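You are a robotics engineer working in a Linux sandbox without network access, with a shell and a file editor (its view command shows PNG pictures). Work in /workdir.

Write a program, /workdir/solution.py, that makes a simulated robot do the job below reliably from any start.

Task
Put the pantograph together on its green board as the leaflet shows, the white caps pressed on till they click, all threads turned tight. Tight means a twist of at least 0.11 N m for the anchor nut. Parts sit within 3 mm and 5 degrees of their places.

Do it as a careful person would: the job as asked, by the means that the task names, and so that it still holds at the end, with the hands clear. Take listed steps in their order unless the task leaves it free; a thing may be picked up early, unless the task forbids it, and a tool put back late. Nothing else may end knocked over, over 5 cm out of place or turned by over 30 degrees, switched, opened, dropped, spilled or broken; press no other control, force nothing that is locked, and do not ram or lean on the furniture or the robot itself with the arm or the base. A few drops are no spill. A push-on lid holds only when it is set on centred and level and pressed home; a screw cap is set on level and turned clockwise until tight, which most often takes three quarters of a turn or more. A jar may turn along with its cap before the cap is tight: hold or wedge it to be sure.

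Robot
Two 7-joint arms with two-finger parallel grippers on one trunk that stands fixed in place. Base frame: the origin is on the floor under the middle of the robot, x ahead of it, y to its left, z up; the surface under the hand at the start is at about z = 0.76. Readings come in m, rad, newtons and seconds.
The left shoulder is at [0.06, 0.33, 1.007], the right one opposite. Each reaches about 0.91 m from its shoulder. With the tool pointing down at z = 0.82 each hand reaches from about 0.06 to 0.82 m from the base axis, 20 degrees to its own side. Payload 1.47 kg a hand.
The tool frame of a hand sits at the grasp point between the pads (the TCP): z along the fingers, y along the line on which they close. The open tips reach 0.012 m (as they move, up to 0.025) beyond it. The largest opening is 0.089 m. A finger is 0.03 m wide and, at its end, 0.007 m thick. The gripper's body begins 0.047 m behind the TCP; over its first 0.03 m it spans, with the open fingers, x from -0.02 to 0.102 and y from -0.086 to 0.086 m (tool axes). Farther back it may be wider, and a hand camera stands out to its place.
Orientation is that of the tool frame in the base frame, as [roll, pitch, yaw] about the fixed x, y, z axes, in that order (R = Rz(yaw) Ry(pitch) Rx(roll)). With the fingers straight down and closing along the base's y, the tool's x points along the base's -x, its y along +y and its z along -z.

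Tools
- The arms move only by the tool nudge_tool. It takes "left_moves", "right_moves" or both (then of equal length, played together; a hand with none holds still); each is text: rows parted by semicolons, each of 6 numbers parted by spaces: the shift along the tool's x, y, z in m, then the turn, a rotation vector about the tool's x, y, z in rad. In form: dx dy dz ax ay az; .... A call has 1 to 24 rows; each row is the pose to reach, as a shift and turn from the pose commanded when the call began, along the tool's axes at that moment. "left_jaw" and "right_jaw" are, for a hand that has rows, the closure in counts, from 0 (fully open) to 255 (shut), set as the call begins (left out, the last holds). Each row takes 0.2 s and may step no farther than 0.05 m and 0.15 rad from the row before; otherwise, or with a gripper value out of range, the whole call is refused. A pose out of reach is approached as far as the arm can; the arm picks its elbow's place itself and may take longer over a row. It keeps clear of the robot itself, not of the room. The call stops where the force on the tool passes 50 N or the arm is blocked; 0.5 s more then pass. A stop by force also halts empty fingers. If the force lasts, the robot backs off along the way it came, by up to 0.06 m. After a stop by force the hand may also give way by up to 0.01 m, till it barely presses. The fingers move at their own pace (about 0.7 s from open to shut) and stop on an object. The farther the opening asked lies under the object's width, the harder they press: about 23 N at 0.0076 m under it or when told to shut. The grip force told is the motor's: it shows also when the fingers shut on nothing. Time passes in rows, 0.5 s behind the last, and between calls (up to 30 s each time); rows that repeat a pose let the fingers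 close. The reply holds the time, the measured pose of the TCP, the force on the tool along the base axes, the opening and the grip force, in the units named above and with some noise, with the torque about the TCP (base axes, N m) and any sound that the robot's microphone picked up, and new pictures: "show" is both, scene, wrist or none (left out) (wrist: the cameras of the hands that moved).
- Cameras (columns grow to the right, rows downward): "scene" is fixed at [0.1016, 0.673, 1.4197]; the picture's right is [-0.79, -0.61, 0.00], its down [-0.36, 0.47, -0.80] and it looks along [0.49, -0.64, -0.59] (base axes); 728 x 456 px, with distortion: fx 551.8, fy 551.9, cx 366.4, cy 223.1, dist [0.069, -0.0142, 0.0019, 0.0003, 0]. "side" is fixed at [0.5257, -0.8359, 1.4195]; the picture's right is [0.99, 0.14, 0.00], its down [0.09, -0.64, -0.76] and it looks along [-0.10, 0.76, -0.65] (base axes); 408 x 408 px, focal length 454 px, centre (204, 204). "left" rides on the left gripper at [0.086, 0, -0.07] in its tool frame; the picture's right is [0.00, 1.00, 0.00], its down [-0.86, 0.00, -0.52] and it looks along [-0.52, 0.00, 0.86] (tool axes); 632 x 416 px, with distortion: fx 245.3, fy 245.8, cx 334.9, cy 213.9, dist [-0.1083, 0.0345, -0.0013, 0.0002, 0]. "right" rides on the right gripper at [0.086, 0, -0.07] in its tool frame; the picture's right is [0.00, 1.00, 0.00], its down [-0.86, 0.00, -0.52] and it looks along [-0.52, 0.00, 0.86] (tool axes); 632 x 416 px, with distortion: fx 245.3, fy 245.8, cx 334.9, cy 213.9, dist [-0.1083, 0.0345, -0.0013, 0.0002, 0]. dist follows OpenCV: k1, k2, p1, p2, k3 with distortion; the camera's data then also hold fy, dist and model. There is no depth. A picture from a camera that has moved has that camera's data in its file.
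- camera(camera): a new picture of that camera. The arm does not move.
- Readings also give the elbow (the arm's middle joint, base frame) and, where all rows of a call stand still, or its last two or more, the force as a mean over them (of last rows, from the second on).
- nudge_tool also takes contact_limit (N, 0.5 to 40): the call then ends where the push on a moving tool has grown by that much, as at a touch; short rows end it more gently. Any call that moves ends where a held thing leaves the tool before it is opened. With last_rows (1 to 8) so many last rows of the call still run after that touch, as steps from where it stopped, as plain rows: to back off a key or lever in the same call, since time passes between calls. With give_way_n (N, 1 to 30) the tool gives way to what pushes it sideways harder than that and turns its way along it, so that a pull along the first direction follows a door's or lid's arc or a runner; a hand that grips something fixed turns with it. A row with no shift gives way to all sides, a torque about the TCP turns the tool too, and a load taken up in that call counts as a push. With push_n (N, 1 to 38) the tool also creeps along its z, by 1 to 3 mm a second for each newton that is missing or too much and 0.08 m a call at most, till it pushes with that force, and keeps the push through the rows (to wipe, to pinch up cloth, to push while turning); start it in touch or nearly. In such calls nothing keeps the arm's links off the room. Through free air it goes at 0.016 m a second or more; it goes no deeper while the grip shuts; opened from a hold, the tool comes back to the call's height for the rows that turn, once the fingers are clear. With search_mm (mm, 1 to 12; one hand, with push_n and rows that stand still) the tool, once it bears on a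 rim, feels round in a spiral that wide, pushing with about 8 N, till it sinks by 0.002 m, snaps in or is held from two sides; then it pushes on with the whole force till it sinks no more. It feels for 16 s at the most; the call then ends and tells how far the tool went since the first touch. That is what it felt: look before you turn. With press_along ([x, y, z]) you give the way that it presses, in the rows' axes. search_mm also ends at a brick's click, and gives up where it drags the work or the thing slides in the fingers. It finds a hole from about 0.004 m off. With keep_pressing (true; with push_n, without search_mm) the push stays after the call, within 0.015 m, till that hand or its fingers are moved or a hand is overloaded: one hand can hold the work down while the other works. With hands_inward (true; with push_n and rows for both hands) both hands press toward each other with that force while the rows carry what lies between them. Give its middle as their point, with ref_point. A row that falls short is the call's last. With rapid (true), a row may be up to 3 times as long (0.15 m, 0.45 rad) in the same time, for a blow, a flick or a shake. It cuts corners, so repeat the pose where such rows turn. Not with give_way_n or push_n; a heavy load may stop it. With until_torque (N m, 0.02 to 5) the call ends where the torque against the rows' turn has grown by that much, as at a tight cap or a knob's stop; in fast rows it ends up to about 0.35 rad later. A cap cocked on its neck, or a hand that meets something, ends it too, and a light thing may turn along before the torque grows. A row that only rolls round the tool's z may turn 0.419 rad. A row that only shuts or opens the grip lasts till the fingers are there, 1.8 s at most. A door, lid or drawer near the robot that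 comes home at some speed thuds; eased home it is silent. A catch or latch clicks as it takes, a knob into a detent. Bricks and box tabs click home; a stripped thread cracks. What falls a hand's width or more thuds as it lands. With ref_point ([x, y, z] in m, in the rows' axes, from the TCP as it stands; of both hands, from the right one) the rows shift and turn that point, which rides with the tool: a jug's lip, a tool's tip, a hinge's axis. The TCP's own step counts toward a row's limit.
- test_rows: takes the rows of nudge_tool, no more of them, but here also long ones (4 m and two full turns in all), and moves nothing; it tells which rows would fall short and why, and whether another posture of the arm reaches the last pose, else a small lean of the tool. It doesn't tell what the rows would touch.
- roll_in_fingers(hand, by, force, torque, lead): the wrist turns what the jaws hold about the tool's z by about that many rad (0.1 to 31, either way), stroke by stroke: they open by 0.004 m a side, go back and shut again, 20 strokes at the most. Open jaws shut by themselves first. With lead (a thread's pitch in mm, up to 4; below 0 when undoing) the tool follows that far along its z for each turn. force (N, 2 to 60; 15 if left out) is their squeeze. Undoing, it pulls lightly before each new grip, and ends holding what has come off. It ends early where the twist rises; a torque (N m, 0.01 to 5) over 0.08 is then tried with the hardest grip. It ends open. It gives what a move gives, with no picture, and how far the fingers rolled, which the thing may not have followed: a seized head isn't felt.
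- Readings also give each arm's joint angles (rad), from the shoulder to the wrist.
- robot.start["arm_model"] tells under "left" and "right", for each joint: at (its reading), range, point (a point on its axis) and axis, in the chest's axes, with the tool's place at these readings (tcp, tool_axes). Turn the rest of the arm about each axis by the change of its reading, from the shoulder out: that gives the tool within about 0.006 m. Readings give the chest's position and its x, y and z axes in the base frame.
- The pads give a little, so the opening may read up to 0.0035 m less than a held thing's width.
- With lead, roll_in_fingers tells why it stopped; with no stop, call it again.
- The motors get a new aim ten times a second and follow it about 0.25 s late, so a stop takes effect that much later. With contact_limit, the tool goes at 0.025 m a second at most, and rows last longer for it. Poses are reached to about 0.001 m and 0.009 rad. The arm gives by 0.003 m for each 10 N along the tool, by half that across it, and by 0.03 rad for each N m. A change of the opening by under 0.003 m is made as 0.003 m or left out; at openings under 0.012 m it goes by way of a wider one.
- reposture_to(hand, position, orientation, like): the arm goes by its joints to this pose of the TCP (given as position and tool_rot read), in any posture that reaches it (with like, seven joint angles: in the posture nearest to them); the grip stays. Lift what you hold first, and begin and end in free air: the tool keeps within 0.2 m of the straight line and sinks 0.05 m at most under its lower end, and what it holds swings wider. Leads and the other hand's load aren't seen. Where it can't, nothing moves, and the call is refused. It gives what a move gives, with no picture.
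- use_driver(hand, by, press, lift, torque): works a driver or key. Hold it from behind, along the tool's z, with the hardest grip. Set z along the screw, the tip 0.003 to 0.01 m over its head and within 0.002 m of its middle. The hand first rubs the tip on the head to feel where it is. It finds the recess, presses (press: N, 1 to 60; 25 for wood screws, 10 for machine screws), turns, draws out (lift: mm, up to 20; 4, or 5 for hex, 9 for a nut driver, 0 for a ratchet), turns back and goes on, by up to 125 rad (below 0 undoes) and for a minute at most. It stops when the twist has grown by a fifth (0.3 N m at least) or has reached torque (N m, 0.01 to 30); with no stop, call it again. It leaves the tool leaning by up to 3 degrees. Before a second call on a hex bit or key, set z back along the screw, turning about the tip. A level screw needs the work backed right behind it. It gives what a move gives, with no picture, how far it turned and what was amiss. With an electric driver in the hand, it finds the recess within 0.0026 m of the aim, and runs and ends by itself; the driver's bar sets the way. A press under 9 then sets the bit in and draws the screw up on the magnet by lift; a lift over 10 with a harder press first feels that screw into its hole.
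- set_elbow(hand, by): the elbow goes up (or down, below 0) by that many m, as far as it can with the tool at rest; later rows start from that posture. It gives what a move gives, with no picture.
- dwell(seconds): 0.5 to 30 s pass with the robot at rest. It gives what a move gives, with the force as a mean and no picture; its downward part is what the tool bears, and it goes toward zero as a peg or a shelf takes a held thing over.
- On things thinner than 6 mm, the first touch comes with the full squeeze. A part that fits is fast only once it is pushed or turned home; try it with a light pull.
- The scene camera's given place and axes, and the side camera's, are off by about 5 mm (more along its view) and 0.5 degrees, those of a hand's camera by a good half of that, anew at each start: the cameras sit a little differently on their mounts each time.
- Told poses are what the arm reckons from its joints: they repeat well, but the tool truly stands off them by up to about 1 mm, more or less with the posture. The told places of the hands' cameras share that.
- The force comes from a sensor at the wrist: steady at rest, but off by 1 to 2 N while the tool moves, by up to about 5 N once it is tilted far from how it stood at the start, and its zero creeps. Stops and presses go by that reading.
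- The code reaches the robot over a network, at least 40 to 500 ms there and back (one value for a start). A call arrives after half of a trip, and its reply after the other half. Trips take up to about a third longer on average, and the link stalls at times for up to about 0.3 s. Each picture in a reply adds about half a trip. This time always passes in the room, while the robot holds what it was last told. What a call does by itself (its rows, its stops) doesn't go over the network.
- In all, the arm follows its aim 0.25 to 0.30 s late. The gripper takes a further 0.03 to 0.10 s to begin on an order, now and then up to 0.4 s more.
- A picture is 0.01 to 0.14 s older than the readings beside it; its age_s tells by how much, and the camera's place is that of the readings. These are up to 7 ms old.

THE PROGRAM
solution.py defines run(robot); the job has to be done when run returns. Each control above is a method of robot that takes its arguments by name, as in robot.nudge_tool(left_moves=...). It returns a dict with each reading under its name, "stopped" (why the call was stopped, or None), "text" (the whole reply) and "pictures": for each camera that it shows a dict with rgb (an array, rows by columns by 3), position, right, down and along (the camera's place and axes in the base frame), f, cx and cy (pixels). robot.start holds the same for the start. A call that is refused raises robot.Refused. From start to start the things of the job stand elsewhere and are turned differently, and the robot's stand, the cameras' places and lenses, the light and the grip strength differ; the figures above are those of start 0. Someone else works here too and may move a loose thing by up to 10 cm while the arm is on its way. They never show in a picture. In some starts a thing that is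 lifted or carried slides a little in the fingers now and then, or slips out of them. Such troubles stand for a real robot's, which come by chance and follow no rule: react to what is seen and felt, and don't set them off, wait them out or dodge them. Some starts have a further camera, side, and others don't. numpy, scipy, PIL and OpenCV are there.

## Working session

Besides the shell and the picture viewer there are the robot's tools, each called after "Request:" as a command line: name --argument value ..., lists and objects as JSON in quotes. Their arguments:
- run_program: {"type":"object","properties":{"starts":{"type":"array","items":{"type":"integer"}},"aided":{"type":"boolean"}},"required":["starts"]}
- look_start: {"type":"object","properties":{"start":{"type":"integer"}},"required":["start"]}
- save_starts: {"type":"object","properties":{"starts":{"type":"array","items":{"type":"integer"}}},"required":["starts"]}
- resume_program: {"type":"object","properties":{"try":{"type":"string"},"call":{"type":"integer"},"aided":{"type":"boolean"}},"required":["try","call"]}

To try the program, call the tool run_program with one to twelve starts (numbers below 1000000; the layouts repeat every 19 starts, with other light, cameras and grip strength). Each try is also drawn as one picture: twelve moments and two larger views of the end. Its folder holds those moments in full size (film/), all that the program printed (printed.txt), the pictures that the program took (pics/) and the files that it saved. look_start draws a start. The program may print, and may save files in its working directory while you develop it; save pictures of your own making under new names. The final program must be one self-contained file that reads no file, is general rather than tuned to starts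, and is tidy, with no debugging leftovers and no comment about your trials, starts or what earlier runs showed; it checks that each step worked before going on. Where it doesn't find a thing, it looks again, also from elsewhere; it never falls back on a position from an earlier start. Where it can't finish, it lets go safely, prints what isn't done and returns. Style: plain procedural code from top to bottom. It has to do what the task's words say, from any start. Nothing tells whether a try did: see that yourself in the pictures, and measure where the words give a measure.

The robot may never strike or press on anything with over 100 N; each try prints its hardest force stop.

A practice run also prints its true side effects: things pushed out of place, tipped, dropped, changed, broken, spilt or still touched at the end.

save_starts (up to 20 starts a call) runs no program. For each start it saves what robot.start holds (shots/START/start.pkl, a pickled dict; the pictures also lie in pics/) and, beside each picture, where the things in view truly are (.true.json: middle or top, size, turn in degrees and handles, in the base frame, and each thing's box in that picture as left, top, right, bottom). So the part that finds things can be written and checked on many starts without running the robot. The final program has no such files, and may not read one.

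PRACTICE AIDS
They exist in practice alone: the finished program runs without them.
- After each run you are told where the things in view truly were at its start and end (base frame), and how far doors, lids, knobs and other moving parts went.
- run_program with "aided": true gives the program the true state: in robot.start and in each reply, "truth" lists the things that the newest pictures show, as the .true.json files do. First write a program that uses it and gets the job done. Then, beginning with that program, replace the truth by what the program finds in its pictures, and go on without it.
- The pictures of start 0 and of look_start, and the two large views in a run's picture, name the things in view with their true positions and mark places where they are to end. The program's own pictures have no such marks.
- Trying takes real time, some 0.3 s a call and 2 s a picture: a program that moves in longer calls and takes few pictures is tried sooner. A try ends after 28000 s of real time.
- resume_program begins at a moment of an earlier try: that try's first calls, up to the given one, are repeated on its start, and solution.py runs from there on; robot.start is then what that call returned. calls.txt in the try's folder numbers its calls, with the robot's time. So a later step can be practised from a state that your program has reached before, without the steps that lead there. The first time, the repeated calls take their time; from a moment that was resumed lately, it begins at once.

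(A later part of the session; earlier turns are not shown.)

```bash
cd /workdir && cat src/80_handle.py
```

```text
# ---------------------------------------------------------------- handling a part

# How far above its seat a part is clear of what it goes on, and how far above it is safely on.
LEAD = {"foot": 9, "tracer": 9, "long": 22, "short": 22, "cap": 12, "nut": 15, "holder": 21, "ring": 19}
ENGAGED = {"foot": 3.2, "tracer": 3.2, "long": 3, "short": 3, "cap": 4, "nut": 7.5, "holder": 3, "ring": 5}
# Where to try in turn until a part goes on: a spiral, longer along the camera's view, where sight is least sure.
NUDGES = flat(np.pi + 2.4 * (np.arange(16) - 1))[:, :2] * np.sqrt(np.arange(16))[:, None] * [0.6 * MM, 0.4 * MM] - [0.3 * MM, 0]
NUT_TORQUE = 0.18
NUT_PITCH_MM = 0.8


def tool_of(view):
    return view["tool"], view["tool_axes"]


def centred(kind, grip):
    """The fingers close on a round part from both sides alike."""
    return grip if kind in ARM_HALF else (grip[0] * [1, 0, 1], grip[1])


def pick(plan):
    """Take a part as planned, after a last look, and note how it sits between the fingers."""
    hand, part, width = plan["hand"], plan["part"], plan["width"]
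    kind, pose = part["kind"], part["pose"]
    place, axes = compose(plan["start"], invert(plan["hold"]))
    above = unit(UP - axes[2, 1] * axes[:, 1])
    view = look_from(hand, place + above * HOVER, axes, width + SLACK)
    tare(hand)
    spread = np.array([3 * MM, 3 * MM, 0.3 * MM, 0.002, 0.002, 0.05])
    seen, edges = fit_pose(kind, pose, [view], spread, reaches=(5, 4, 3, 2))
    note('hover', kind, (seen[0] - pose[0]) * 1000, edges)  #D
    if edges < 0.35 or length(seen[0] - pose[0]) > 4 * MM:
        raise Setback(f"a {kind} has moved")
    frame = turn(UP * turn_of(seen[1] @ pose[1].T)[2]) @ plan["start"][1]
    place, axes = compose((seen[0], frame), invert(plan["hold"]))
    if feel_down(hand, place, axes, 5, 5 * MM, above) and tool_pose(hand)[0][2] > place[2] + 1.5 * MM:
        STATE["shunned"].append((hand, place, axes))
        raise Setback(f"something is in the way beside a {kind}")
    hold_still(hand, 6, width=0, show="wrist")
    if abs(opening(hand) - width + MM) > 3.5 * MM:
        STATE["shunned"].append((hand, place, axes))
        hold_still(hand, 3, width + SLACK)
        raise Setback(f"the fingers did not close on a {kind}")
    view = last_view(hand)
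    # Between the dark fingers a black foot shows less well than it did from above.
    held, edges = (seen, edges) if kind == "foot" else fit_pose(kind, seen, [view], spread * [1, 1, 0.5, 1, 1, 1])
    grip = centred(kind, compose(invert(tool_of(view)), held))
    note('gripped', kind, (grip[0] - plan["hold"][0]) * 1000, edges, opening(hand) * 1000, reading(hand, "gripper_force"))  #D
    STATE["loose"] = [other for other in STATE["loose"] if other is not part]
    STATE["held"] = {"kind": kind, "width": width, "grip": grip, "taken at": (place, axes)}
    if kind in ARM_HALF:
        stamp(STATE["table"], kind, (pose[0] - UP * 5 * MM, pose[1]))
    rise(hand, HOVER)


def check_grip(view):
    """Follow a part that has slid in the fingers. One camera cannot tell how far off a small part is,
    so that is taken to be unchanged."""
    held = STATE["held"]
    kind, grip = held["kind"], held["grip"]
    pose = compose(tool_of(view), grip)
    if kind in ARM_HALF:
        frame, spread = view["tool_axes"], [3 * MM, MM, 0.5 * MM, 0.005, 0.03, 0.02]
    else:
        ray, side = unit(pose[0] - view["place"]), view["tool_axes"][:, 1]
        frame, spread = np.c_[cross(side, ray), side, ray], [1.5 * MM, 0.3 * MM, 0.02 * MM, 0.001, 0.02, 0.001]
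    pose, edges = fit_pose(kind, pose, [view], spread, frame, (5, 4, 3, 2))
    now = centred(kind, compose(invert(tool_of(view)), pose))
    note('   in hand', (now[0] - grip[0]) * 1000, turn_of(now[1] @ grip[1].T) * 1000, edges)  #D
    if edges > 0.35 and (kind in ARM_HALF or length(now[0] - grip[0]) > MM):
        held["grip"] = now


def release(hand):
    hold_still(hand, 4, STATE["held"]["width"] + SLACK)
    STATE["held"] = None
    rise(hand, 0.03)


def put_down(hand, place, axes):
    """Lower what is held until it touches, let go, and tell where it was left."""
    travel(hand, place + UP * HOVER, axes, settle=2)
    tare(hand)
    move(hand, place + UP * 0.012, step=6 * MM, contact_limit=5)
    feel_down(hand, place - UP * 2 * MM, axes, 3)
    pose = compose(tool_pose(hand), STATE["held"]["grip"])
    release(hand)
    return pose


def over_seat(step, axes):
    """The tool's pose, with axes near these, that puts the held part on its seat."""
    (origin, frame), grip = seat(step), STATE["held"]["grip"]
    if STEPS[step][0] in ARM_HALF:
        axes = frame * np.sign((frame.T @ axes @ grip[1]).diagonal()) @ grip[1].T
    else:
        axes = turn(swing(axes @ grip[1][:, 2], UP)) @ axes
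    return origin - axes @ grip[0], axes


def refit_board(views, reaches):
    before = STATE["board"]
    share, doubt = fit_board(views, reaches)
    note('   board', share, doubt * 1000, (STATE["board"][0] - before[0]) * 1000, turn_of(STATE["board"][1] @ before[1].T) * 1000)  #D
    if share < 0.45 or length(STATE["board"][0] - before[0]) > 6 * MM:
        STATE["board"] = before
        raise Setback("the board has moved")


def ease_in(hand, goal):
    """Push down lightly, giving way to the sides, for as long as the tool sinks. Tells its height then."""
    before = np.inf
    while goal < (height := tool_pose(hand)[0][2]) < before - 0.7 * MM:
        hold_still(hand, 10, push_n=3.5, give_way_n=1, press_along=list(-tool_pose(hand)[1][2]))
        note('   eased', (tool_pose(hand)[0][2] - goal) * 1000, reading(hand, "wrist_force") - STATE["tare"][hand])  #D
        before = height
    return height


def put_on(step, plan):
    """Bring the held part over its seat by sight, and lower it until it is felt to be on."""
    hand, kind, axes = plan["hand"], STEPS[step][0], plan["end tool"][1]
    lead, engaged = UP * LEAD[kind] * MM, ENGAGED[kind] * MM + plan["drop"]
    place, axes = over_seat(step, axes)
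    first = look_from(hand, place + lead + UP * 0.03, axes)
    refit_board([first], (8, 5, 3, 2))
    check_grip(first)
    for nudge in NUDGES:
        place, axes = over_seat(step, axes)
        move(hand, place + lead + UP * 2 * MM, axes, step=0.01, settle=3, show="wrist")
        tare(hand)
        view = last_view(hand)
        refit_board([first, view], (4, 3, 2))
        check_grip(view)
        place, axes = over_seat(step, axes)
        place = place + nudge @ [cross(axes[:, 1], -UP), axes[:, 1]]
        feel_down(hand, place - UP * 2 * MM, axes, 3)
        note('   touch', (tool_pose(hand)[0] - place) * 1000, reading(hand, "wrist_force") - STATE["tare"][hand])  #D
        if ease_in(hand, place[2] + min(engaged, 2 * MM + plan["drop"])) < place[2] + engaged:
            return
        rise(hand, place[2] + lead[2] + 8 * MM - tool_pose(hand)[0][2])
    raise Setback(f"the {kind} would not go on")


def press(hand, force):
    """Press down where the hand is, and tell whether a click was heard."""
    clicks, (place, axes) = STATE["clicks"], tool_pose(hand)
    feel_down(hand, place - UP * 0.018, axes, force, step=MM)
    note('   pressed', force, (tool_pose(hand)[0] - place) * 1000, STATE["clicks"] - clicks)  #D
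    return STATE["clicks"] > clicks


def tighten(hand):
    """Turn the nut between the fingers until the twist has twice running risen to the torque."""
    STATE["held"], firm = None, 0
    for _ in range(9):
        reply = STATE["robot"].roll_in_fingers(hand=hand, by=12, lead=NUT_PITCH_MM, torque=NUT_TORQUE)
        STATE["reply"] = reply
        forget_aim(hand)
        note('   rolled', reply["stopped"], [l for l in reply["text"].split("\n") if l.startswith(("fingers", "strokes", "heard"))], tool_pose(hand)[0] * 1000, reading(hand, "joint angles")[6])  #D
        firm = firm + 1 if "twist" in (reply["stopped"] or "") else 0
        if firm == 2:
            break
    rise(hand, 0.03)
    return firm == 2


def fit_part(step, plan):
    """Take a part to its seat and fasten it. Tells whether it is fast."""
    hand, kind, clicks = plan["hand"], STEPS[step][0], STATE["clicks"]
    pick(plan)
    put_on(step, plan)
    if kind == "nut":
        return tighten(hand)
    fast = kind != "cap" or STATE["clicks"] > clicks or press(hand, 20)
    release(hand)
    return fast


def fasten(step, plan, middle):
    """Press home a cap, or tighten a nut, that is on its pin already. Tells whether it is fast."""
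    hand, axes = plan["hand"], plan["end tool"][1]
    if STEPS[step][0] == "nut":
        place = middle - axes @ plan["hold"][0]
        travel(hand, place + UP * HOVER, axes, plan["width"] + SLACK, settle=2)
        return not feel_down(hand, place, axes, 5, step=5 * MM) and tighten(hand)
    corner = [-0.012 * np.clip(axes[2, 0] / 0.08, -1, 1), 0, tip_reach(0)]
    place = middle + UP * SHAPES["cap"][0][1] - axes @ corner
    travel(hand, place + UP * 0.025, axes, 0, settle=3)
    touched = feel_down(hand, place - UP * 3 * MM, axes, 3)
    fast = touched and (press(hand, 26) or bool(STATE["reply"]["stopped"]))
    rise(hand, 0.03)
    return fast


def look_at_seat(step, hand):
    """The pose of this step's part, if it is on its spot, and whether it is right down on its seat."""
    kind = STEPS[step][0]
    STATE["done"].append(step)
    try:
        views = close_views(seat(step)[0], (-1.0, 0, 1.0), 0.15 if kind in ARM_HALF else 0.11, hand)
        refit_board(views, (5, 3, 2))
    finally:
        STATE["done"].pop()
    origin, frame = seat(step)
    floor = max(LEVELS[2], origin[2] - 8.5 * MM)
    fits = [fit_pose(kind, (origin + UP * lift * MM, frame), views, [2 * MM] * 3 + [0.05] * 3, floor=floor)
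            for lift in range(0, 17 if kind == "holder" else 5, 4)]
    pose, edges = max(fits, key=lambda fit: fit[1])
    ends = np.array([[-1, 0, 0], [1, 0, 0]]) * (ARM_HOLES[kind][-1] if kind in ARM_HALF else 0)
    miss = pose[0] + ends @ pose[1].T - origin - ends @ frame.T
    inside = surface(kind)[::9] * 0.6 if kind in ARM_HALF else inner_points(kind)[0][0]
    colour = colour_votes(views, "grey" if kind == "ring" else COLOUR_OF[kind], pose[0] + inside @ pose[1].T).mean()
    note('check', step, miss * 1000, np.degrees(tilt_of(pose)), edges, colour)  #D
    if edges < 0.3 or colour < 0.45 or length(miss[:, :2]).max() > 2.8 * MM:
        return None, False
    return pose, np.abs(miss[:, 2]).max() < (1.6 if kind in ("foot", "tracer") else 2.4) * MM and tilt_of(pose) < 0.13


def recover():
    """After a setback, put back what is still held and get the hand into free air."""
    hand, held = STATE["working"], STATE["held"]
    forget_aim(hand)
    if held and opening(hand) > 3 * MM:
        put_down(hand, *held["taken at"])
    STATE["held"] = None
    rise(hand, max(0.85 - tool_pose(hand)[0][2], 0))
```

```bash
cd /workdir && cat src/90_run.py src/60_relief.py src/65_survey.py
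```

```text
# ---------------------------------------------------------------- the job

def next_part(step):
    """The part to handle next, looked at from close by: one that lies on this step's seat, or else
    the surest of the kind that it wants."""
    kind, spots, _ = STEPS[step]
    if not any(part["kind"] == kind for part in STATE["loose"]):
        survey()
    line = board_point(np.linspace(SPOTS[spots[0]], SPOTS[spots[-1]], 30))
    parts = [part for part in STATE["loose"] if length((part["pose"][0] - line)[:, :2]).min() < 0.024]
    parts = parts or [part for part in STATE["loose"] if part["kind"] == kind]
    if not parts:
        raise Setback(f"no {kind} is in sight")
    part = max(parts, key=merit)
    inspect(part)
    return part


def set_down(step, part):
    """Put a part down where and how it lies better for the job."""
    plan = plan_set_down(step, part)
    if not plan:
        STATE["phantoms"].append((part["kind"], part["pose"][0]))
        raise Setback(f"there is no way to take a {part['kind']} as it lies")
    note('SET DOWN', step, plan["hand"], plan["cost"], plan["hold"][0] * 1000, np.degrees(np.arcsin(plan["end tool"][1][2, 0])), plan["end"][0], np.degrees(tilt_of(plan["end"])), plan["drop"] * 1000)  #D
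    pick(plan)
    pose = put_down(plan["hand"], *compose(plan["end"], invert(plan["hold"])))
    STATE["loose"].append({"kind": part["kind"], "pose": pose, "score": 9, "laid": True})


def carry_out(step):
    """Do one step of the leaflet, starting afresh after a setback. Tells whether it is done."""
    (kind, spots, _), fitting, fast, upset, in_doubt = STEPS[step], None, False, False, False
    for _ in range(16):
        try:
            if upset:
                recover()
                survey()
            if fitting and in_doubt:
                pose, seated = look_at_seat(step, fitting["hand"])
                if seated and (fast or kind not in ("cap", "nut")):
                    return True
                if pose and kind in ("cap", "nut"):
                    upset, fast = False, fasten(step, fitting, pose[0])
                    continue
                if pose and spots == ["boss"]:
                    set_down(step, {"kind": kind, "pose": (pose[0], np.eye(3))})
                elif not upset:
                    survey()
            upset = fast = in_doubt = False
            part = next_part(step)
            plan = part["kind"] == kind and plan_fitting(step, part, 6 if part.get("laid") else 4)
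            if plan:
                note('PLAN', step, plan["hand"], plan["cost"], plan["hold"][0] * 1000, np.degrees(np.arcsin(plan["end tool"][1][2, 0])), np.degrees(bearing(plan["end tool"][1][:, 0])), plan["drop"] * 1000, STATE["reply"]["time_s"])  #D
                fitting, in_doubt = plan, True
                fast = fit_part(step, plan)
            else:
                set_down(step, part)
        except (Setback, STATE["robot"].Refused) as setback:
            print(f"{step}: {setback}")
            upset = in_doubt = True
    return False


def run(robot):
    begin(robot)
    try:
        find_board()
        for hand in ("right", "left"):
            calibrate(hand)
        for step in STEPS:
            if not carry_out(step):
                break
            STATE["done"].append(step)
    except (Setback, robot.Refused) as setback:
        print(setback)
    for action in (recover, lambda: park(STATE["working"])):
        try:
            action()
        except (Setback, robot.Refused) as setback:
            print(setback)
    left = [step for step in STEPS if step not in STATE["done"]]
    print(f"Not done: {', '.join(left)}." if left else "The pantograph is put together.")
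# ---------------------------------------------------------------- what stands in the way

CELL = 2 * MM
MAP_HALF = np.array([0.36, 0.64])
MARGINS = np.array([2, 4, 8, 14]) * MM
WIDE = 0.022
OVER_PARTS = TABLE_Z + 0.04
PARKED = np.array([0.32, 0.45, 1.0])
# The palm, the camera, the box behind the palm and the wrist, in the tool frame.
HAND_BOXES = [((-0.03, 0.03), (-0.047, 0.047), (-0.12, -0.047)), ((0.06, 0.103), (-0.02, 0.02), (-0.1, -0.047)),
              ((-0.062, -0.03), (-0.03, 0.03), (-0.13, -0.085)), ((-0.05, 0.05), (-0.058, 0.058), (-0.31, -0.12))]


def cells(points):
    """The indices of points in a height map."""
    index = ((points[..., :2] - STATE["home"][:2] + MAP_HALF) / CELL).round().astype(int)
    return tuple(np.moveaxis(np.clip(index, 0, (2 * MAP_HALF / CELL).round().astype(int) - 1), -1, 0))


def grow(image, radius):
    return cv2.dilate(image.astype(np.float32), disc(radius / CELL).astype(np.uint8))


def wider_than(mask, radius):
    return grow(grow(~mask, radius) == 0, radius) > 0


def lattice(box, spacing):
    """Points all over the faces of a box."""
    sides = [np.linspace(low, high, int((high - low) / spacing) + 2) for low, high in box]
    points = np.stack(np.meshgrid(*sides), -1).reshape(-1, 3)
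    return points[(points[:, :, None] == np.array(box)).any((1, 2))]


@lru_cache
def surface(kind):
    """Points all over a part, in its own frame."""
    if kind in ARM_HALF:
        return lattice([(-half, half) for half in ARM_HALF[kind]], 1.8 * MM)
    pieces = []
    for low, high, radius in {**SHAPES, **POSTS}[kind]:
        points = lattice([(-radius, radius), (-radius, radius), (low, high)], 1.2 * MM)
        points[:, :2] *= np.minimum(1, radius / (length(points[:, :2]) + 1e-9))[:, None]
        pieces.append(points)
    return np.concatenate(pieces)


def stamp(heights, kind, pose):
    points = pose[0] + surface(kind) @ pose[1].T
    np.maximum.at(heights, cells(points), points[:, 2])


def over_board(points, margin):
    return (np.abs(on_board(points)[..., :2]) < BOARD_HALF + margin).all(-1)


def bare(view):
    return sum(colour_map(view, name) for name in ("mat", "yellow", "lattice"))


def map_ground(views):
    """Where the table, a mat or the board is in plain sight, and where things hide the table."""
    grid = plane_grid(STATE["home"], MAP_HALF - 1e-6, TABLE_Z + 3 * MM, CELL)
    ground = over_board(grid, 4 * MM)
    for view in views:
        value, in_sight = seen_at(view, bare(view), grid)
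        ground |= in_sight & (value > 0.6)
    labels = ndimage.label(ground)[0]
    ground &= (np.bincount(labels.ravel()) > 0.02 / CELL ** 2)[labels]
    # What isn't ground is floor if it lies before the table or beside it, and a thing if it lies further on.
    return ground, ndimage.minimum_filter1d(np.maximum.accumulate(ground, 0), 31, axis=1) & ~ground


def map_table(views, ground, things):
    """Map the heights of the table, its mats and the things on it that aren't part of the job."""
    grid = plane_grid(STATE["home"], MAP_HALF - 1e-6, TABLE_Z + 3 * MM, CELL)
    table, surfaces = ground | things, [bare(view) + colour_map(view, "board") for view in views]
    heights = np.zeros(ground.shape, np.float32)
    around = table & (grow(wider_than(things, 3 * MM), 0.04) > 0)
    for height in np.array([0, 10, 22, 36, 50]) * MM:
        points = grid[around] + UP * height
        for view, image in zip(views, surfaces):
            value, in_sight = seen_at(view, image, points)
            rays = points - view["place"]
            behind = cells(points - rays * (height / rays[:, 2:]))
            points = points[~(in_sight & ((ground[behind] & (value > 0.6)) | ~table[behind]))]
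        heights[cells(points)] = height + 0.015
    parts = np.zeros_like(heights)
    for part in STATE["loose"]:
        stamp(parts, part["kind"], part["pose"])
    foreign = (grow(parts, 5 * MM) == 0) & ~over_board(grid, 6 * MM)
    heights *= wider_than((heights > 0) & foreign, 2 * MM)
    # A wide thing may be as tall as a leaning card that hides that much of the table.
    depth = ndimage.distance_transform_edt(things) * CELL
    heights = np.maximum(heights, np.minimum(0.02 + 2.75 * depth, 0.3) * wider_than(things & foreign, WIDE))
    mats = np.zeros(ground.shape, np.uint8)
    blue = colour_votes(views, "mat", grid + UP * 3 * MM) > 0.4
    for outline in cv2.findContours(blue.astype(np.uint8), cv2.RETR_EXTERNAL, cv2.CHAIN_APPROX_SIMPLE)[0]:
        if cv2.contourArea(outline) > 0.004 / CELL ** 2:
            cv2.fillConvexPoly(mats, cv2.convexHull(outline), 1)
    STATE["table"] = TABLE_Z + np.maximum(heights, MAT_THICK * mats).astype(np.float32)


def relief(without=None):
    """The heights of everything, and the same widened by each of the margins."""
    heights = STATE["table"].copy()
    heights[cells(board_point(plane_grid([0, 0], BOARD_HALF, 0, MM)))] = LEVELS[2]
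    for name in POSTS:
        stamp(heights, name, (board_point(SPOTS[name]), np.eye(3)))
    for step in STATE["done"]:
        stamp(heights, STEPS[step][0], seat(step))
    for part in STATE["loose"]:
        if part is not without:
            stamp(heights, part["kind"], part["pose"])
    return [heights] + [grow(heights, margin) for margin in MARGINS]


@lru_cache
def hand_points(*widths):
    """Points on the fingers at these openings, and on the rest of the hand and the wrist."""
    boxes = [finger_boxes(width) for width in widths]
    fingers = [lattice(box, 5 * MM) for each in boxes for box in each[:3] + each[4:7]]
    body = [lattice(box, 0.02) for box in HAND_BOXES + boxes[-1][3::4]]
    return np.concatenate(fingers), np.concatenate(body)


def lift_needed(heights, places, axes, points):
    """By how much each of these tool poses has to rise for its points to be over the heights."""
    points = places[:, None] + points @ axes.transpose(0, 2, 1)
    return (heights[cells(points)] - points[..., 2]).max(1)


def outline(hand, width):
    """Points on the fingers and on what they hold, and points on the rest of the hand."""
    fingers, body = hand_points(round(max(opening(hand), width or 0), 2))
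    if held := STATE["held"]:
        fingers = np.r_[fingers, held["grip"][0] + surface(held["kind"])[::7] @ held["grip"][1].T]
    return fingers, body


def cross_over(hand, place, axes, width=None, **options):
    """Rise, cross over all that is in the way, and come down on a pose. What is tall stands at the
    far side of the table, so the way may bend towards the robot."""
    wide, (fingers, body) = relief()[-1], outline(hand, width)
    poses = [STATE["aim"][hand][:2]] + path_to(hand, place, axes, 0.025 if STATE["held"] else 0.035)
    places, frames = (np.array(column) for column in zip(*poses))
    bend = np.minimum(np.sin(np.linspace(0, np.pi, len(poses))) * 1.5, 1)[:, None] * [-1, 0, 0]
    ways = []
    for back in (0, 0.06, 0.12):
        way = places + back * bend
        lifts = np.maximum(lift_needed(np.maximum(wide, OVER_PARTS), way, frames, fingers),
                           lift_needed(wide, way, frames, body))
        level = (way[:, 2] + lifts).max() + 8 * MM
        ways.append((np.maximum(level - places[:, 2], 0).mean() + 0.4 * back, np.maximum(way, UP * level - [9, 9, 0])))
    way = min(ways, key=lambda entry: entry[0])[1]
    corners = [poses[0], (way[0], frames[0]), *zip(way, frames), (way[-1], axes), poses[-1]]
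    rows = [(a + (b - a) * share, frame) for (a, _), (b, frame) in zip(corners, corners[1:])
            for count in [int(length(b - a) / 0.036) + 1] for share in np.arange(1, count + 1) / count]
    return follow(hand, rows, width, **options)


def unwind(hand):
    """The shoulder and the upper arm wind up against each other as the arm moves about. They are
    turned back where the upper arm stands upright, so that the hand hardly stirs."""
    place, axes, _ = STATE["aim"][hand]
    heading = np.clip(outward(hand, place), -0.5, 0.5)
    place = shoulder(hand) + 0.45 * flat(heading) - UP * 0.05
    axes = tool_axes(heading + np.clip(wrap(bearing(cross(axes[:, 1], -UP)) - heading), -1.2, 1.2))
    lift = lift_needed(grow(relief()[-1], 0.03), place[None], axes[None], np.concatenate(outline(hand, 0)))[0]
    place = place + UP * max(lift + 0.06, 0)
    cross_over(hand, place, axes)
    joints = elbow_up(hand, place, axes)[0]
    try:
        STATE["reply"] = STATE["robot"].reposture_to(hand=hand, position=place.tolist(), like=joints.tolist(),
                                                     orientation=Rotation.from_matrix(axes).as_euler("xyz").tolist())
    except STATE["robot"].Refused as refusal:
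        print(f"The {hand} arm keeps its posture: {refusal}")
    forget_aim(hand)


def travel(hand, place, axes, width=None, **options):
    """Go to a pose from anywhere, with the other hand out of the way and the arm in a good posture."""
    make_room(hand)
    joints, far = np.abs(reading(hand, "joint angles")), length((place - STATE["aim"][hand][0])[:2]) > 0.12
    wound = joints[0] > 2.4 or (far and joints[2] > 0.9 and place[0] > PARKED[0])
    for _ in range(2):
        try:
            if wound:
                unwind(hand)
            return cross_over(hand, place, axes, width, **options)
        except Shortfall:
            wound = True
    STATE["shunned"].append((hand, place, axes))
    raise Setback(f"the {hand} hand could not get to a pose")


def look_from(hand, place, axes, width=None):
    travel(hand, place, axes, width, settle=3, show="wrist")
    return last_view(hand)


def park(hand):
    place = PARKED * [1, 1 if hand == "left" else -1, 1]
    if length(tool_pose(hand)[0] - place) > 0.03:
        travel(hand, place, tool_axes(outward(hand, place)))


def make_room(hand):
    """One hand works at a time; the other waits at its own side."""
    if STATE["working"] != hand:
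        park(STATE["working"])
        STATE["working"] = hand


# ---------------------------------------------------------------- looking round

def begin(robot):
    start = robot.start
    STATE.clear()
    STATE.update(robot=robot, reply=start, working="left", held=None, done=[], loose=[], shunned=[], phantoms=[],
                 clicks=0, aim={}, tare={}, arm={}, mount={}, tint={})
    for hand in HANDS:
        STATE["arm"][hand] = read_arm(start, hand)
        STATE["mount"][hand] = np.zeros(6)
        forget_aim(hand)
        tare(hand)


def find_board():
    """A rough pose of the board from the first pictures, or else from the hands held over the table."""
    views = [make_view(picture, name if name in HANDS else None)
             for name, picture in STATE["reply"]["pictures"].items()]
    try:
        spot_board(views)
    except Setback:
        for hand, side in zip(HANDS, (1, -1)):
            move(hand, np.array([0.45, 0.2 * side, 1.05]), tool_axes(0, 0.5))
            views.append(look(hand))
        spot_board(views)
    STATE["home"] = STATE["board"][0]
    STATE["table"] = np.full((2 * MAP_HALF / CELL).round().astype(int), TABLE_Z, np.float32)


def calibrate(hand):
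    """Measure how the camera sits on the hand, from views of the board all round."""
    for _ in range(3):
        origin = STATE["board"][0]
        heading = outward(hand, origin)
        near = origin - flat(heading) * max(0.04, length((origin - shoulder(hand))[:2]) - 0.6)
        views = []
        STATE["mount"][hand] = np.zeros(6)
        for roll, lean, ahead, aside, height in ((-2.2, 0.0, 0, 0.1, 0.15), (-1.5, 0.25, 0, -0.08, 0.11),
                                                 (-0.7, 0.1, -0.03, 0.1, 0.13), (0.0, 0.45, -0.02, -0.1, 0.09),
                                                 (0.0, 0.15, -0.02, 0, 0.2), (0.7, 0.3, -0.03, 0.08, 0.11),
                                                 (1.5, 0.0, 0, -0.1, 0.1), (2.2, 0.2, 0, 0.08, 0.14)):
            place = near + [0, aside, height] + ahead * flat(heading)
            views.append(look_from(hand, place, tool_axes(heading, lean) @ turn(UP * roll), FULL_OPENING))
        spot_board(views)
        orient_board(views)
        share, _ = fit_board(views, (12, 9, 6, 4, 3, 2, 2), mount=True)
        note('calibrated', hand, share, STATE["mount"][hand] * 1000, STATE["board"][0])  #D
        if share > 0.72:
            return measure_tint(views)
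    raise Setback(f"the {hand} camera does not agree with the board")


def sweep(hand, shift):
    """Views from above of this hand's half of the table."""
    side, views = (1 if hand == "left" else -1), []
    for ahead, aside, height, roll in ((-0.08, 0.07, 0.22, 0.0), (0.07, 0.07, 0.22, 0.0), (0.1, 0.23, 0.2, -0.3),
                                       (0.01, 0.2, 0.27, 0.2), (-0.1, 0.23, 0.21, 0.0), (-0.1, 0.38, 0.21, 0.5),
                                       (0.0, 0.34, 0.26, -0.2), (0.1, 0.37, 0.2, 0.3)):
        eye = STATE["home"] + [ahead, aside * side, height - BOARD_THICK] + shift
        axes = tool_axes(outward(hand, eye) + roll, 0.45)
        place = eye - axes @ CAMERA_AT
        inward = flat(outward(hand, place)) * np.sign(0.45 - length(place - shoulder(hand)))
        for place in place + np.arange(0, 0.15, 0.02)[:, None] * inward:
            if strain(hand, place, axes) < 1:
                views.append(look_from(hand, place, axes, FULL_OPENING))
                break
    return views


def is_taken(point):
    """Whether a post of the board or a part that is already fitted stands here."""
    names = [*POSTS] + [name for step in STATE["done"] for name in STEPS[step][1]]
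    return any(length((on_board(point) - SPOTS[name])[:2]) < 13 * MM for name in names)


def merit(part):
    """A part's score, less for each time that a close look found no such part there."""
    return part["score"] - 0.3 * sum(kind == part["kind"] and length(middle - part["pose"][0]) < 8 * MM
                                     for kind, middle in STATE["phantoms"])


def still_wanted(kind):
    return sum(STEPS[step][0] == kind for step in STEPS if step not in STATE["done"])


def best_of(parts):
    """As many distinct parts of each kind as the job still wants, the surest first."""
    chosen = []
    for part in sorted(parts, key=merit, reverse=True):
        if (part["score"] > 0.72 and sum(other["kind"] == part["kind"] for other in chosen) < still_wanted(part["kind"])
                and all(length(other["pose"][0] - part["pose"][0]) > 12 * MM for other in chosen)):
            chosen.append(part)
    return chosen


def spot_small_parts(views, colour, arms, clutter):
    """Most parts stand upright. Only while some are missing are the other patches tried in every pose."""
    blobs = [(middle, views[hand]) for hand, side in zip(HANDS, (1, -1))
             for middle in spot_blobs(views[hand], colour, STATE["home"] + [0, 0.25 * side, 0], [0.24, 0.28])
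             if not is_taken(middle) and not clutter[cells(middle)]]
    parts = [identify(colour, *blob, 1) for blob in blobs]
    wanted = sum(still_wanted(kind) for kind in SHAPES if body_colour(kind) == colour)
    on_arm = [any(covers(arm["kind"], arm["pose"], middle, 4 * MM) for arm in arms) for middle, _ in blobs]
    for index in sorted(range(len(blobs)), key=lambda index: on_arm[index] - merit(parts[index])):
        if sum(merit(part) > 0.9 for part in best_of(parts)) == wanted:
            break
        if merit(parts[index]) < 0.9:
            parts.append(identify(colour, *blobs[index], 8))
    note('  blobs', colour, len(blobs), len(parts) - len(blobs), sorted([p["score"] for p in parts if p["kind"]])[::-1][:wanted + 4])  #D
    return parts


def survey():
    """Find the board, the loose parts and all that stands in the way; each time from other places."""
    STATE["surveys"] = STATE.get("surveys", -1) + 1
    shift = (0.025 * flat(2.4 * STATE["surveys"]) - [0.02, 0, 0]) * (STATE["surveys"] > 0)
    order = sorted(HANDS, key=lambda hand: hand != STATE["working"])
    views = {hand: sweep(hand, shift) for hand in order}
    every = views["left"] + views["right"]
    spot_board(every)
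    orient_board(every)
    share, _ = fit_board(views[order[1]], (10, 7, 5, 3, 2))
    note('survey board', share, STATE["board"][0])  #D
    if share < 0.45:
        raise Setback("the board is not where the views put it")
    arms = spot_arms(every, STATE["home"], [0.26, 0.52])
    ground, things = map_ground(every)
    small = [spot_small_parts(views, colour, arms, wider_than(things, WIDE)) for colour in ("grey", "red", "yellow")]
    STATE["loose"] = best_of(sum(small, arms))
    note('  found', [[part["kind"], part["pose"][0], part["score"], int(np.degrees(tilt_of(part["pose"])))] for part in STATE["loose"]])  #D
    map_table(every, ground, things)
    keep('survey', dict(loose=list(STATE["loose"]), table=STATE["table"], board=STATE["board"]))  #D


def close_look(hand, target, roll, nearest):
    """A view of a target from as near as the hand can safely get, or None. The roll tells from which side."""
    wide = relief()[-1]
    points = np.concatenate(hand_points(0.04))
    for distance, lean, dip in product(nearest + np.arange(0, 0.13, 0.02), (0, 0.2, 0.4, 0.6, -0.2), (0.3, 0)):
        axes = tool_axes(outward(hand, target), lean) @ turn(UP * roll)
        dipped = axes @ turn([0, -dip, 0])
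        place = target - distance * axes @ CAMERA_AXES[2] - dipped @ CAMERA_AT
        if (lift_needed(np.maximum(wide, OVER_PARTS), place[None], dipped[None], points)[0] < -9 * MM
                and strain(hand, place, dipped) < 1 and not is_shunned(hand, place[None], dipped[None])[0]):
            return look_from(hand, place, dipped, 0.04)
    return None


def close_views(target, rolls, nearest, hand=None):
    hand = hand or min(HANDS, key=lambda hand: length(target - shoulder(hand)) - 0.05 * (hand == STATE["working"]))
    if reading(hand, "joint angles")[6] * STATE["arm"][hand]["axes"][0][2] < 0:
        rolls = rolls[::-1]
    views = [view for roll in rolls if (view := close_look(hand, target, roll, nearest))]
    if len(views) < 2:
        raise Setback("there is no way to look closely at a part")
    return views


def at_rest(kind, pose, views):
    """A small part that is nearly upright or level is taken to be exactly so, on the surface that it is near."""
    quarters = round(tilt_of(pose) / (np.pi / 2))
    if abs(tilt_of(pose) - quarters * np.pi / 2) > 0.12 or (quarters == 1 and kind not in ("holder", "cap", "ring")):
        return pose
    frame = turn(UP * bearing(pose[1][:, 2])) @ turn([0, quarters * np.pi / 2, 0])
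    origin, frame = fit_pose(kind, (pose[0], frame), views, [2 * MM] * 3 + [1e-5, 1e-5, 0.05])[0]
    gap = min(LEVELS - origin[2] + depth_below(kind, frame[:, 2]), key=abs)
    note('   level', gap * 1000)  #D
    return origin + UP * gap * (abs(gap) < 2 * MM), frame


def inspect(part):
    """Take a part's pose afresh from close by."""
    kind, middle = part["kind"], part["pose"][0]
    if kind in ARM_HALF:
        views = close_views(middle, (-1.3, 0, 1.3), 0.17)
        pose, score = settle_arm(kind, part["pose"], views)
        sure = score > 0.5
    else:
        views = close_views(middle, np.linspace(-1.6, 1.6, 5 if kind == "holder" else 3), 0.09)
        found = identify(body_colour(kind), middle, views, 8)
        score, sure = found["score"], found["kind"] == kind and found["score"] > 0.72
        pose = right_way_round(kind, found["pose"], views) if sure else None
    note('inspect', kind, score, sure and pose[0], sure and np.degrees(tilt_of(pose)), [length(v["place"] - middle) for v in views])  #D
    if not sure:
        STATE["phantoms"].append((kind, middle))
        raise Setback(f"a {kind} is not where it was seen")
    part["pose"] = pose if kind in ARM_HALF else at_rest(kind, pose, views)
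```

```bash
cd /workdir && cat src/20_camera.py src/25_colour.py src/30_board.py
```

```text
# ---------------------------------------------------------------- pictures

def finger_boxes(width):
    """Boxes round the fingers and their links, in the tool frame."""
    half, tip = width / 2, tip_reach(width)
    right = [((-0.015, 0.015), (half, half + 0.007), (tip - 0.04, tip)),
             ((-0.009, 0.009), (half, half + 0.012), (tip - 0.04, tip - 0.004)),
             ((-0.017, 0.017), (half - 0.002, half + 0.022), (tip - 0.065, tip - 0.033)),
             ((-0.017, 0.017), (0.012, half * 0.6 + 0.06), (-0.08, tip - 0.05))]
    return right + [(x, (-y[1], -y[0]), z) for x, y, z in right]


def make_view(picture, hand=None, width=FULL_OPENING):
    """A picture with its camera; for a hand's camera also the tool's pose and the fingers' mask."""
    rgb = picture["rgb"].astype(np.float32)
    view = {"hand": hand, "rgb": cv2.GaussianBlur(rgb, (0, 0), 0.7),
            "focal": np.array([picture["f"], picture.get("fy", picture["f"])]),
            "centre": np.array([picture["cx"], picture["cy"]]),
            "dist": np.array(picture.get("dist", np.zeros(5)), float),
            "told": (np.array(picture["position"], float),
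                     nearest_turn(np.array([picture[k] for k in ("right", "down", "along")], float))),
            "width": width}
    view["place"], view["axes"] = view["told"]
    view["clear"] = np.ones(rgb.shape[:2], np.uint8)
    if hand:
        view["tool_axes"] = view["axes"].T @ CAMERA_AXES
        view["tool"] = view["place"] - view["tool_axes"] @ CAMERA_AT
        apply_mount(view)
    return view


def apply_mount(view):
    """Correct a hand's camera by the measured error of its mount."""
    mount, (place, axes) = STATE["mount"][view["hand"]], view["told"]
    view["place"], view["axes"] = place + mount[:3] @ axes, turn(-mount[3:]) @ axes
    view["clear"] = np.ones_like(view["clear"])
    for box in finger_boxes(view["width"]) + [((-0.03, 0.037), (-0.06, 0.06), (-0.075, -0.047))]:
        corners = box_corners(box)
        edges = np.linspace(corners[:, None], corners[None], 5).reshape(-1, 3)
        pixels, ahead = project(view, view["tool"] + edges @ view["tool_axes"].T)
        cv2.fillConvexPoly(view["clear"], cv2.convexHull(pixels[ahead].round().astype(np.int32)), 0)
    view["clear"] = cv2.erode(view["clear"], np.ones((3, 3), np.uint8))


def project(view, points):
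    """Pixels of points, and which of the points lie in the lens's field."""
    local = (points - view["place"]) @ view["axes"].T
    depth = np.maximum(local[..., 2], 1e-3)
    x, y = np.clip(local[..., 0] / depth, -3, 3), np.clip(local[..., 1] / depth, -3, 3)
    k1, k2, p1, p2, k3 = view["dist"]
    r2 = x * x + y * y
    gain = 1 + r2 * (k1 + r2 * (k2 + r2 * k3))
    pixels = np.stack([x * gain + 2 * p1 * x * y + p2 * (r2 + 2 * x * x),
                       y * gain + 2 * p2 * x * y + p1 * (r2 + 2 * y * y)], -1)
    return pixels * view["focal"] + view["centre"], (local[..., 2] > 0.01) & (r2 < 4)


def sample(image, pixels, method=cv2.INTER_LINEAR):
    """The image's values at any array of pixels; zero outside."""
    count = pixels.size // 2
    grid = np.zeros((-(-max(count, 1) // 1024) * 1024, 2), np.float32)
    grid[:count] = pixels.reshape(-1, 2)
    values = cv2.remap(image, grid.reshape(-1, 1024, 2), None, method)
    return values.reshape(-1, *image.shape[2:])[:count].reshape(*pixels.shape[:-1], *image.shape[2:])


def seen_at(view, image, points):
    """The image's values at points of the room, and which points the camera has in sight."""
    pixels, ahead = project(view, points)
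    return sample(image, pixels), ahead & (sample(view["clear"], pixels, cv2.INTER_NEAREST) > 0)


def plane_grid(middle, half, z, cell):
    xs, ys = (np.arange(m - h, m + h, cell) for m, h in zip(middle[:2], np.broadcast_to(half, 2)))
    return np.stack([*np.meshgrid(xs, ys, indexing="ij"), np.full((len(xs), len(ys)), z)], -1)


def across_contour(view, points, tangents, outwards, reach):
    """Search lines across a contour, in half-pixel steps. Returns their pixels, the direction
    in the room that they follow, the size of a pixel there, and which lines are in sight."""
    normals = unit(cross(tangents, points - view["place"]))
    normals *= np.where(dot(normals, outwards) < 0, -1, 1)[..., None]
    pixels, ahead = project(view, points)
    step = project(view, points + normals * 0.1 * MM)[0] - pixels
    size = 0.1 * MM / (length(step) + 1e-9)
    lines = pixels[..., None, :] + unit(step)[..., None, :] * np.arange(-reach, reach + 0.1, 0.5)[:, None]
    middle = 2 * reach
    clear = sample(view["clear"], lines[..., [middle - 4, middle, middle + 4], :], cv2.INTER_NEAREST)
    return lines, normals, size, ahead & clear.all(-1)


def peak(scores):
    """Where each row of scores is highest, in pixels from its middle, and how high."""
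    index = scores[..., 1:-1].argmax(-1)[..., None] + 1
    before, top, after = (np.take_along_axis(scores, index + k, -1)[..., 0] for k in (-1, 0, 1))
    fine = np.clip(0.5 * (before - after) / np.minimum(before - 2 * top + after, -1e-6), -1, 1)
    return (index[..., 0] + fine - (scores.shape[-1] - 1) / 2) / 2, top


def find_edges(view, contour, reach):
    """Match a contour to the picture. Each of its points names the colour step it shows, from
    inside to outside. Returns points, normals, offsets along them, pixel sizes and which count."""
    points, tangents, outwards, colours = contour
    lines, normals, size, in_sight = across_contour(view, points, tangents, outwards, reach + 1)
    values = np.einsum("nkc,nc->nk", sample(view["rgb"], lines, cv2.INTER_CUBIC), colours)
    offset, strength = peak(values[:, 2:] - values[:, :-2])
    keep = in_sight & (size < 1.6 * MM)
    found = (strength > 3) & (np.abs(offset) < reach)
    return points[keep], normals[keep], (offset * size)[keep], size[keep], found[keep]


def circle_contour(centre, radius, colour, count=28):
    out = flat(np.linspace(0, 2 * np.pi, count, endpoint=False))
    return centre + radius * out, cross(UP, out), out, np.tile(colour, (count, 1))


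def line_contour(a, b, out, colour, count):
    points = np.linspace(a, b, count)
    return points, *(np.tile(v, (count, 1)) for v in (unit(b - a), out, colour))


def join(contours):
    return tuple(np.concatenate(column) for column in zip(*contours))


def only(contour, keep):
    return tuple(column[keep] for column in contour)


def placed(contour, origin, axes):
    points, tangents, outwards, colours = contour
    return origin + points @ axes.T, tangents @ axes.T, outwards @ axes.T, colours


def last_view(hand):
    return make_view(STATE["reply"]["pictures"][hand], hand, opening(hand))


def look(hand):
    """Come to rest and take a picture with this hand's camera."""
    hold_still(hand, 3, show="wrist")
    return last_view(hand)


# ---------------------------------------------------------------- colours

# Ranges of log(red / green), log(blue / green), log(blue / red) and log(green), each taken
# against the colour of the board, so that the light and the camera's cast drop out.
ANY = (-9, 9)
PALETTE = {"mat": ((-0.15, 0.22), (0.12, 0.6), (0.04, 9), ANY),
           "board": ((-0.2, 0.15), (-0.25, 0.1), ANY, ANY),
           "grey": ((0.15, 0.48), (-0.08, 0.35), (-0.42, 0.03), ANY),
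           "black": ((0.15, 0.48), (-0.08, 0.35), (-0.42, 0.03), (-9, 0.2)),
           "white": ((0.15, 0.48), (-0.08, 0.35), (-0.42, 0.05), (0.05, 9)),
           "red": ((0.62, 9), (-0.15, 0.4), ANY, ANY),
           "yellow": ((0.28, 0.68), (-9, -0.33), ANY, ANY),
           "lattice": ((0.72, 9), (-9, -0.3), ANY, ANY),
           "wood": ((0.42, 0.68), (-0.55, -0.1), ANY, ANY)}
COLOUR_OF = {"foot": "black", "tracer": "red", "cap": "white", "ring": "white", "nut": "yellow",
             "holder": "yellow", "long": "wood", "short": "wood"}


def colour_map(view, colour):
    """How well each pixel of a hand camera's view has that colour, from 0 to 1."""
    if colour not in view:
        red, green, blue = cv2.split(np.log(view["rgb"] + 6) - STATE["tint"][view["hand"]])
        inside = [np.minimum(value - low, high - value) * sharpness for value, (low, high), sharpness
                  in zip((red - green, blue - green, blue - red, green), PALETTE[colour], (14, 14, 14, 5))]
        view[colour] = np.clip(np.min(inside, 0) + 0.5, 0, 1)
    return view[colour]


def colour_votes(views, colour, points):
    """The mean of a colour at points of the room, over the views that have them in sight."""
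    total, count = 0.0, 0.3
    for view in views:
        value, in_sight = seen_at(view, colour_map(view, colour), points)
        total, count = total + value * in_sight, count + in_sight
    return (total / count).astype(np.float32)


def measure_tint(views):
    grid = board_point(plane_grid([0, 0], BOARD_HALF - 0.01, 0, 5 * MM))
    colours = [rgb[in_sight] for rgb, in_sight in (seen_at(view, view["rgb"], grid) for view in views)]
    STATE["tint"][views[0]["hand"]] = np.log(np.percentile(np.concatenate(colours), 60, axis=0) + 6).astype(np.float32)


# ---------------------------------------------------------------- the board

BRIGHTER = np.ones(3) / np.sqrt(3)
# A step from the board to the cloth that neither shade on the board nor the cloth's pattern shows.
TO_CLOTH = np.array([0.88, -0.41, -0.23])


def greenness(rgb):
    logs = np.log(rgb + 8)
    return ((logs[..., 1] - logs[..., 0] > 0.17) & (logs[..., 1] - logs[..., 2] > 0.06)
            & (logs[..., 1] - logs[..., 2] < 0.55)).astype(np.float32)


def board_point(local):
    origin, axes = STATE["board"]
    return origin + np.asarray(local) @ axes.T


def on_board(points):
    origin, axes = STATE["board"]
    return (np.asarray(points) - origin) @ axes


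def local_seat(step):
    """The pose, in the board's frame, of the part that this step fits."""
    _, spots, height = STEPS[step]
    first, last = SPOTS[spots[0]], SPOTS[spots[-1]]
    return (first + last) / 2 + UP * height * MM, turn(UP * bearing(last - first))


def seat(step):
    origin, axes = local_seat(step)
    return board_point(origin), STATE["board"][1] @ axes


def board_contour(view):
    """The edges of the board, its posts, its empty recesses and its arms that face this camera."""
    eye, done, parts = on_board(view["place"]), STATE["done"], []
    for axis in (0, 1):
        for side in (-1, 1):
            out, along = np.eye(3)[axis] * side, np.eye(3)[1 - axis] * (BOARD_HALF[1 - axis] - 3 * MM)
            middle = out * BOARD_HALF[axis] - UP * BOARD_THICK * (eye @ out > BOARD_HALF[axis])
            parts.append(line_contour(middle - along, middle + along, out, TO_CLOTH, 50))
    if "arm 1" not in done:
        parts.append(circle_contour(SPOTS["anchor"] + UP * ANCHOR_HEIGHT, POST_RADIUS, [-0.8, -0.5, 0.2]))
    if "arm 3" not in done:
        parts.append(circle_contour(SPOTS["boss"] + UP * BOSS_HEIGHT, POST_RADIUS, -BRIGHTER))
    for name in RECESSES:
        if f"foot {name}" not in done:
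            rim = circle_contour(SPOTS[name], RECESS_RADIUS, BRIGHTER, 40)
            parts.append(only(rim, dot(unit(rim[0] - eye), rim[2]) > 0.12))
    for step in done:
        if STEPS[step][0] in ARM_HOLES:
            origin, axes = local_seat(step)
            edges = placed(arm_contour(STEPS[step][0], (eye - origin) @ axes), origin, axes)
            nearest = np.min([length((edges[0] - spot)[:, :2]) for spot in SPOTS.values()], 0)
            parts.append(only(edges, nearest > 13 * MM))
    return placed(join(parts), *STATE["board"])


def best_rectangle(evidence, cell, half, rim):
    """Where a rectangle best covers the evidence, with none on a rim round it: score, cell and yaw."""
    size = np.arange(-int((length(half) + rim) / cell), int((length(half) + rim) / cell) + 1) * cell
    around = np.stack(np.meshgrid(size, size, [0], indexing="ij"), -1)[:, :, 0]
    best = (-np.inf, None, None)
    for yaw in np.arange(-np.pi / 2, np.pi / 2, 0.04):
        beyond = (np.abs(around @ turn(UP * yaw))[..., :2] - half).max(-1)
        inside, outside = beyond < 0, (beyond >= 0) & (beyond < rim)
        mask = (inside / inside.sum() - 0.7 * outside / outside.sum()).astype(np.float32)
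        scores = cv2.filter2D(evidence, -1, mask, borderType=cv2.BORDER_CONSTANT)
        index = np.unravel_index(scores.argmax(), scores.shape)
        best = max(best, (scores[index], index, yaw), key=lambda entry: entry[0])
    return best


def spot_board(views):
    """A rough pose of the board, from the green that the views show on its plane."""
    grid = plane_grid([0.58, 0.0], [0.42, 0.6], TABLE_Z + BOARD_THICK, 4 * MM)
    total, count = 0.0, 0.3
    for view in views:
        green, in_sight = seen_at(view, greenness(view["rgb"]), grid)
        total, count = total + green * in_sight, count + in_sight
    evidence = ((total - 0.4 * (count - 0.3)) / count).astype(np.float32)
    score, index, yaw = best_rectangle(evidence, 4 * MM, BOARD_HALF, 0.02)
    if score < 0.15:
        raise Setback("the board is not in sight")
    STATE["board"] = grid[index], turn(UP * yaw)


def orient_board(views):
    """Of the two ways round, take the one with the white boss and the brass post in place."""
    origin, axes = STATE["board"]
    disc = circle_contour(np.zeros(3), 7 * MM, BRIGHTER)[0]
    scores = []
    for way in (axes, axes @ turn(UP * np.pi)):
        green = [np.zeros(1)]
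        for name, height in (("anchor", ANCHOR_HEIGHT), ("boss", BOSS_HEIGHT)):
            for view in views:
                rgb, in_sight = seen_at(view, view["rgb"], origin + (SPOTS[name] + UP * height + disc) @ way.T)
                green.append(greenness(rgb)[in_sight] - 0.5)
        scores.append((np.concatenate(green).sum(), way))
    STATE["board"] = origin, min(scores, key=lambda entry: entry[0])[1]


def fit_board(views, reaches=(5, 3, 2), mount=False):
    """Refine the board's pose on its edges and, if asked, the mount of the views' camera too.
    Returns the share of edges found and how well the worst direction is pinned down."""
    hand = views[0]["hand"]
    loose = 1e-6 if not mount else 1.0
    spread = np.array([0.02, 0.02, 1e-6 if mount else 0.5 * MM, 0.0015, 0.0015, 0.1,
                       *[0.01 * loose] * 3, *[0.01 * loose] * 3])
    for reach in reaches:
        origin, axes = STATE["board"]
        rows, wanted, weights, expected = [], [], [], 0
        for view in views:
            points, normals, offsets, size, found = find_edges(view, board_contour(view), reach)
            own = -np.c_[normals @ view["axes"].T, cross(points - view["place"], normals) @ view["axes"].T]
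            rows.append(np.c_[normals, cross(points - origin, normals), own * mount][found])
            wanted.append(offsets[found])
            weights.append(1 / (0.6 * size[found]))
            expected += len(found)
        drift = np.r_[0, 0, origin[2] - TABLE_Z - BOARD_THICK, swing(UP, axes[:, 2])[:2], np.zeros(7)]
        step, met, normal = robust_step(np.concatenate(rows), np.concatenate(wanted), np.concatenate(weights),
                                        np.diag(1 / spread), -drift / spread, 0.35 * reach)
        STATE["board"] = origin + step[:3], turn(step[3:6]) @ axes
        if mount:
            STATE["mount"][hand] = STATE["mount"][hand] + step[6:]
            for view in views:
                apply_mount(view)
    doubt = np.sqrt(np.diag(np.linalg.inv(normal)))
    return met.sum() / max(expected, 60), max(doubt[0], doubt[1], 0.1 * doubt[5])
```

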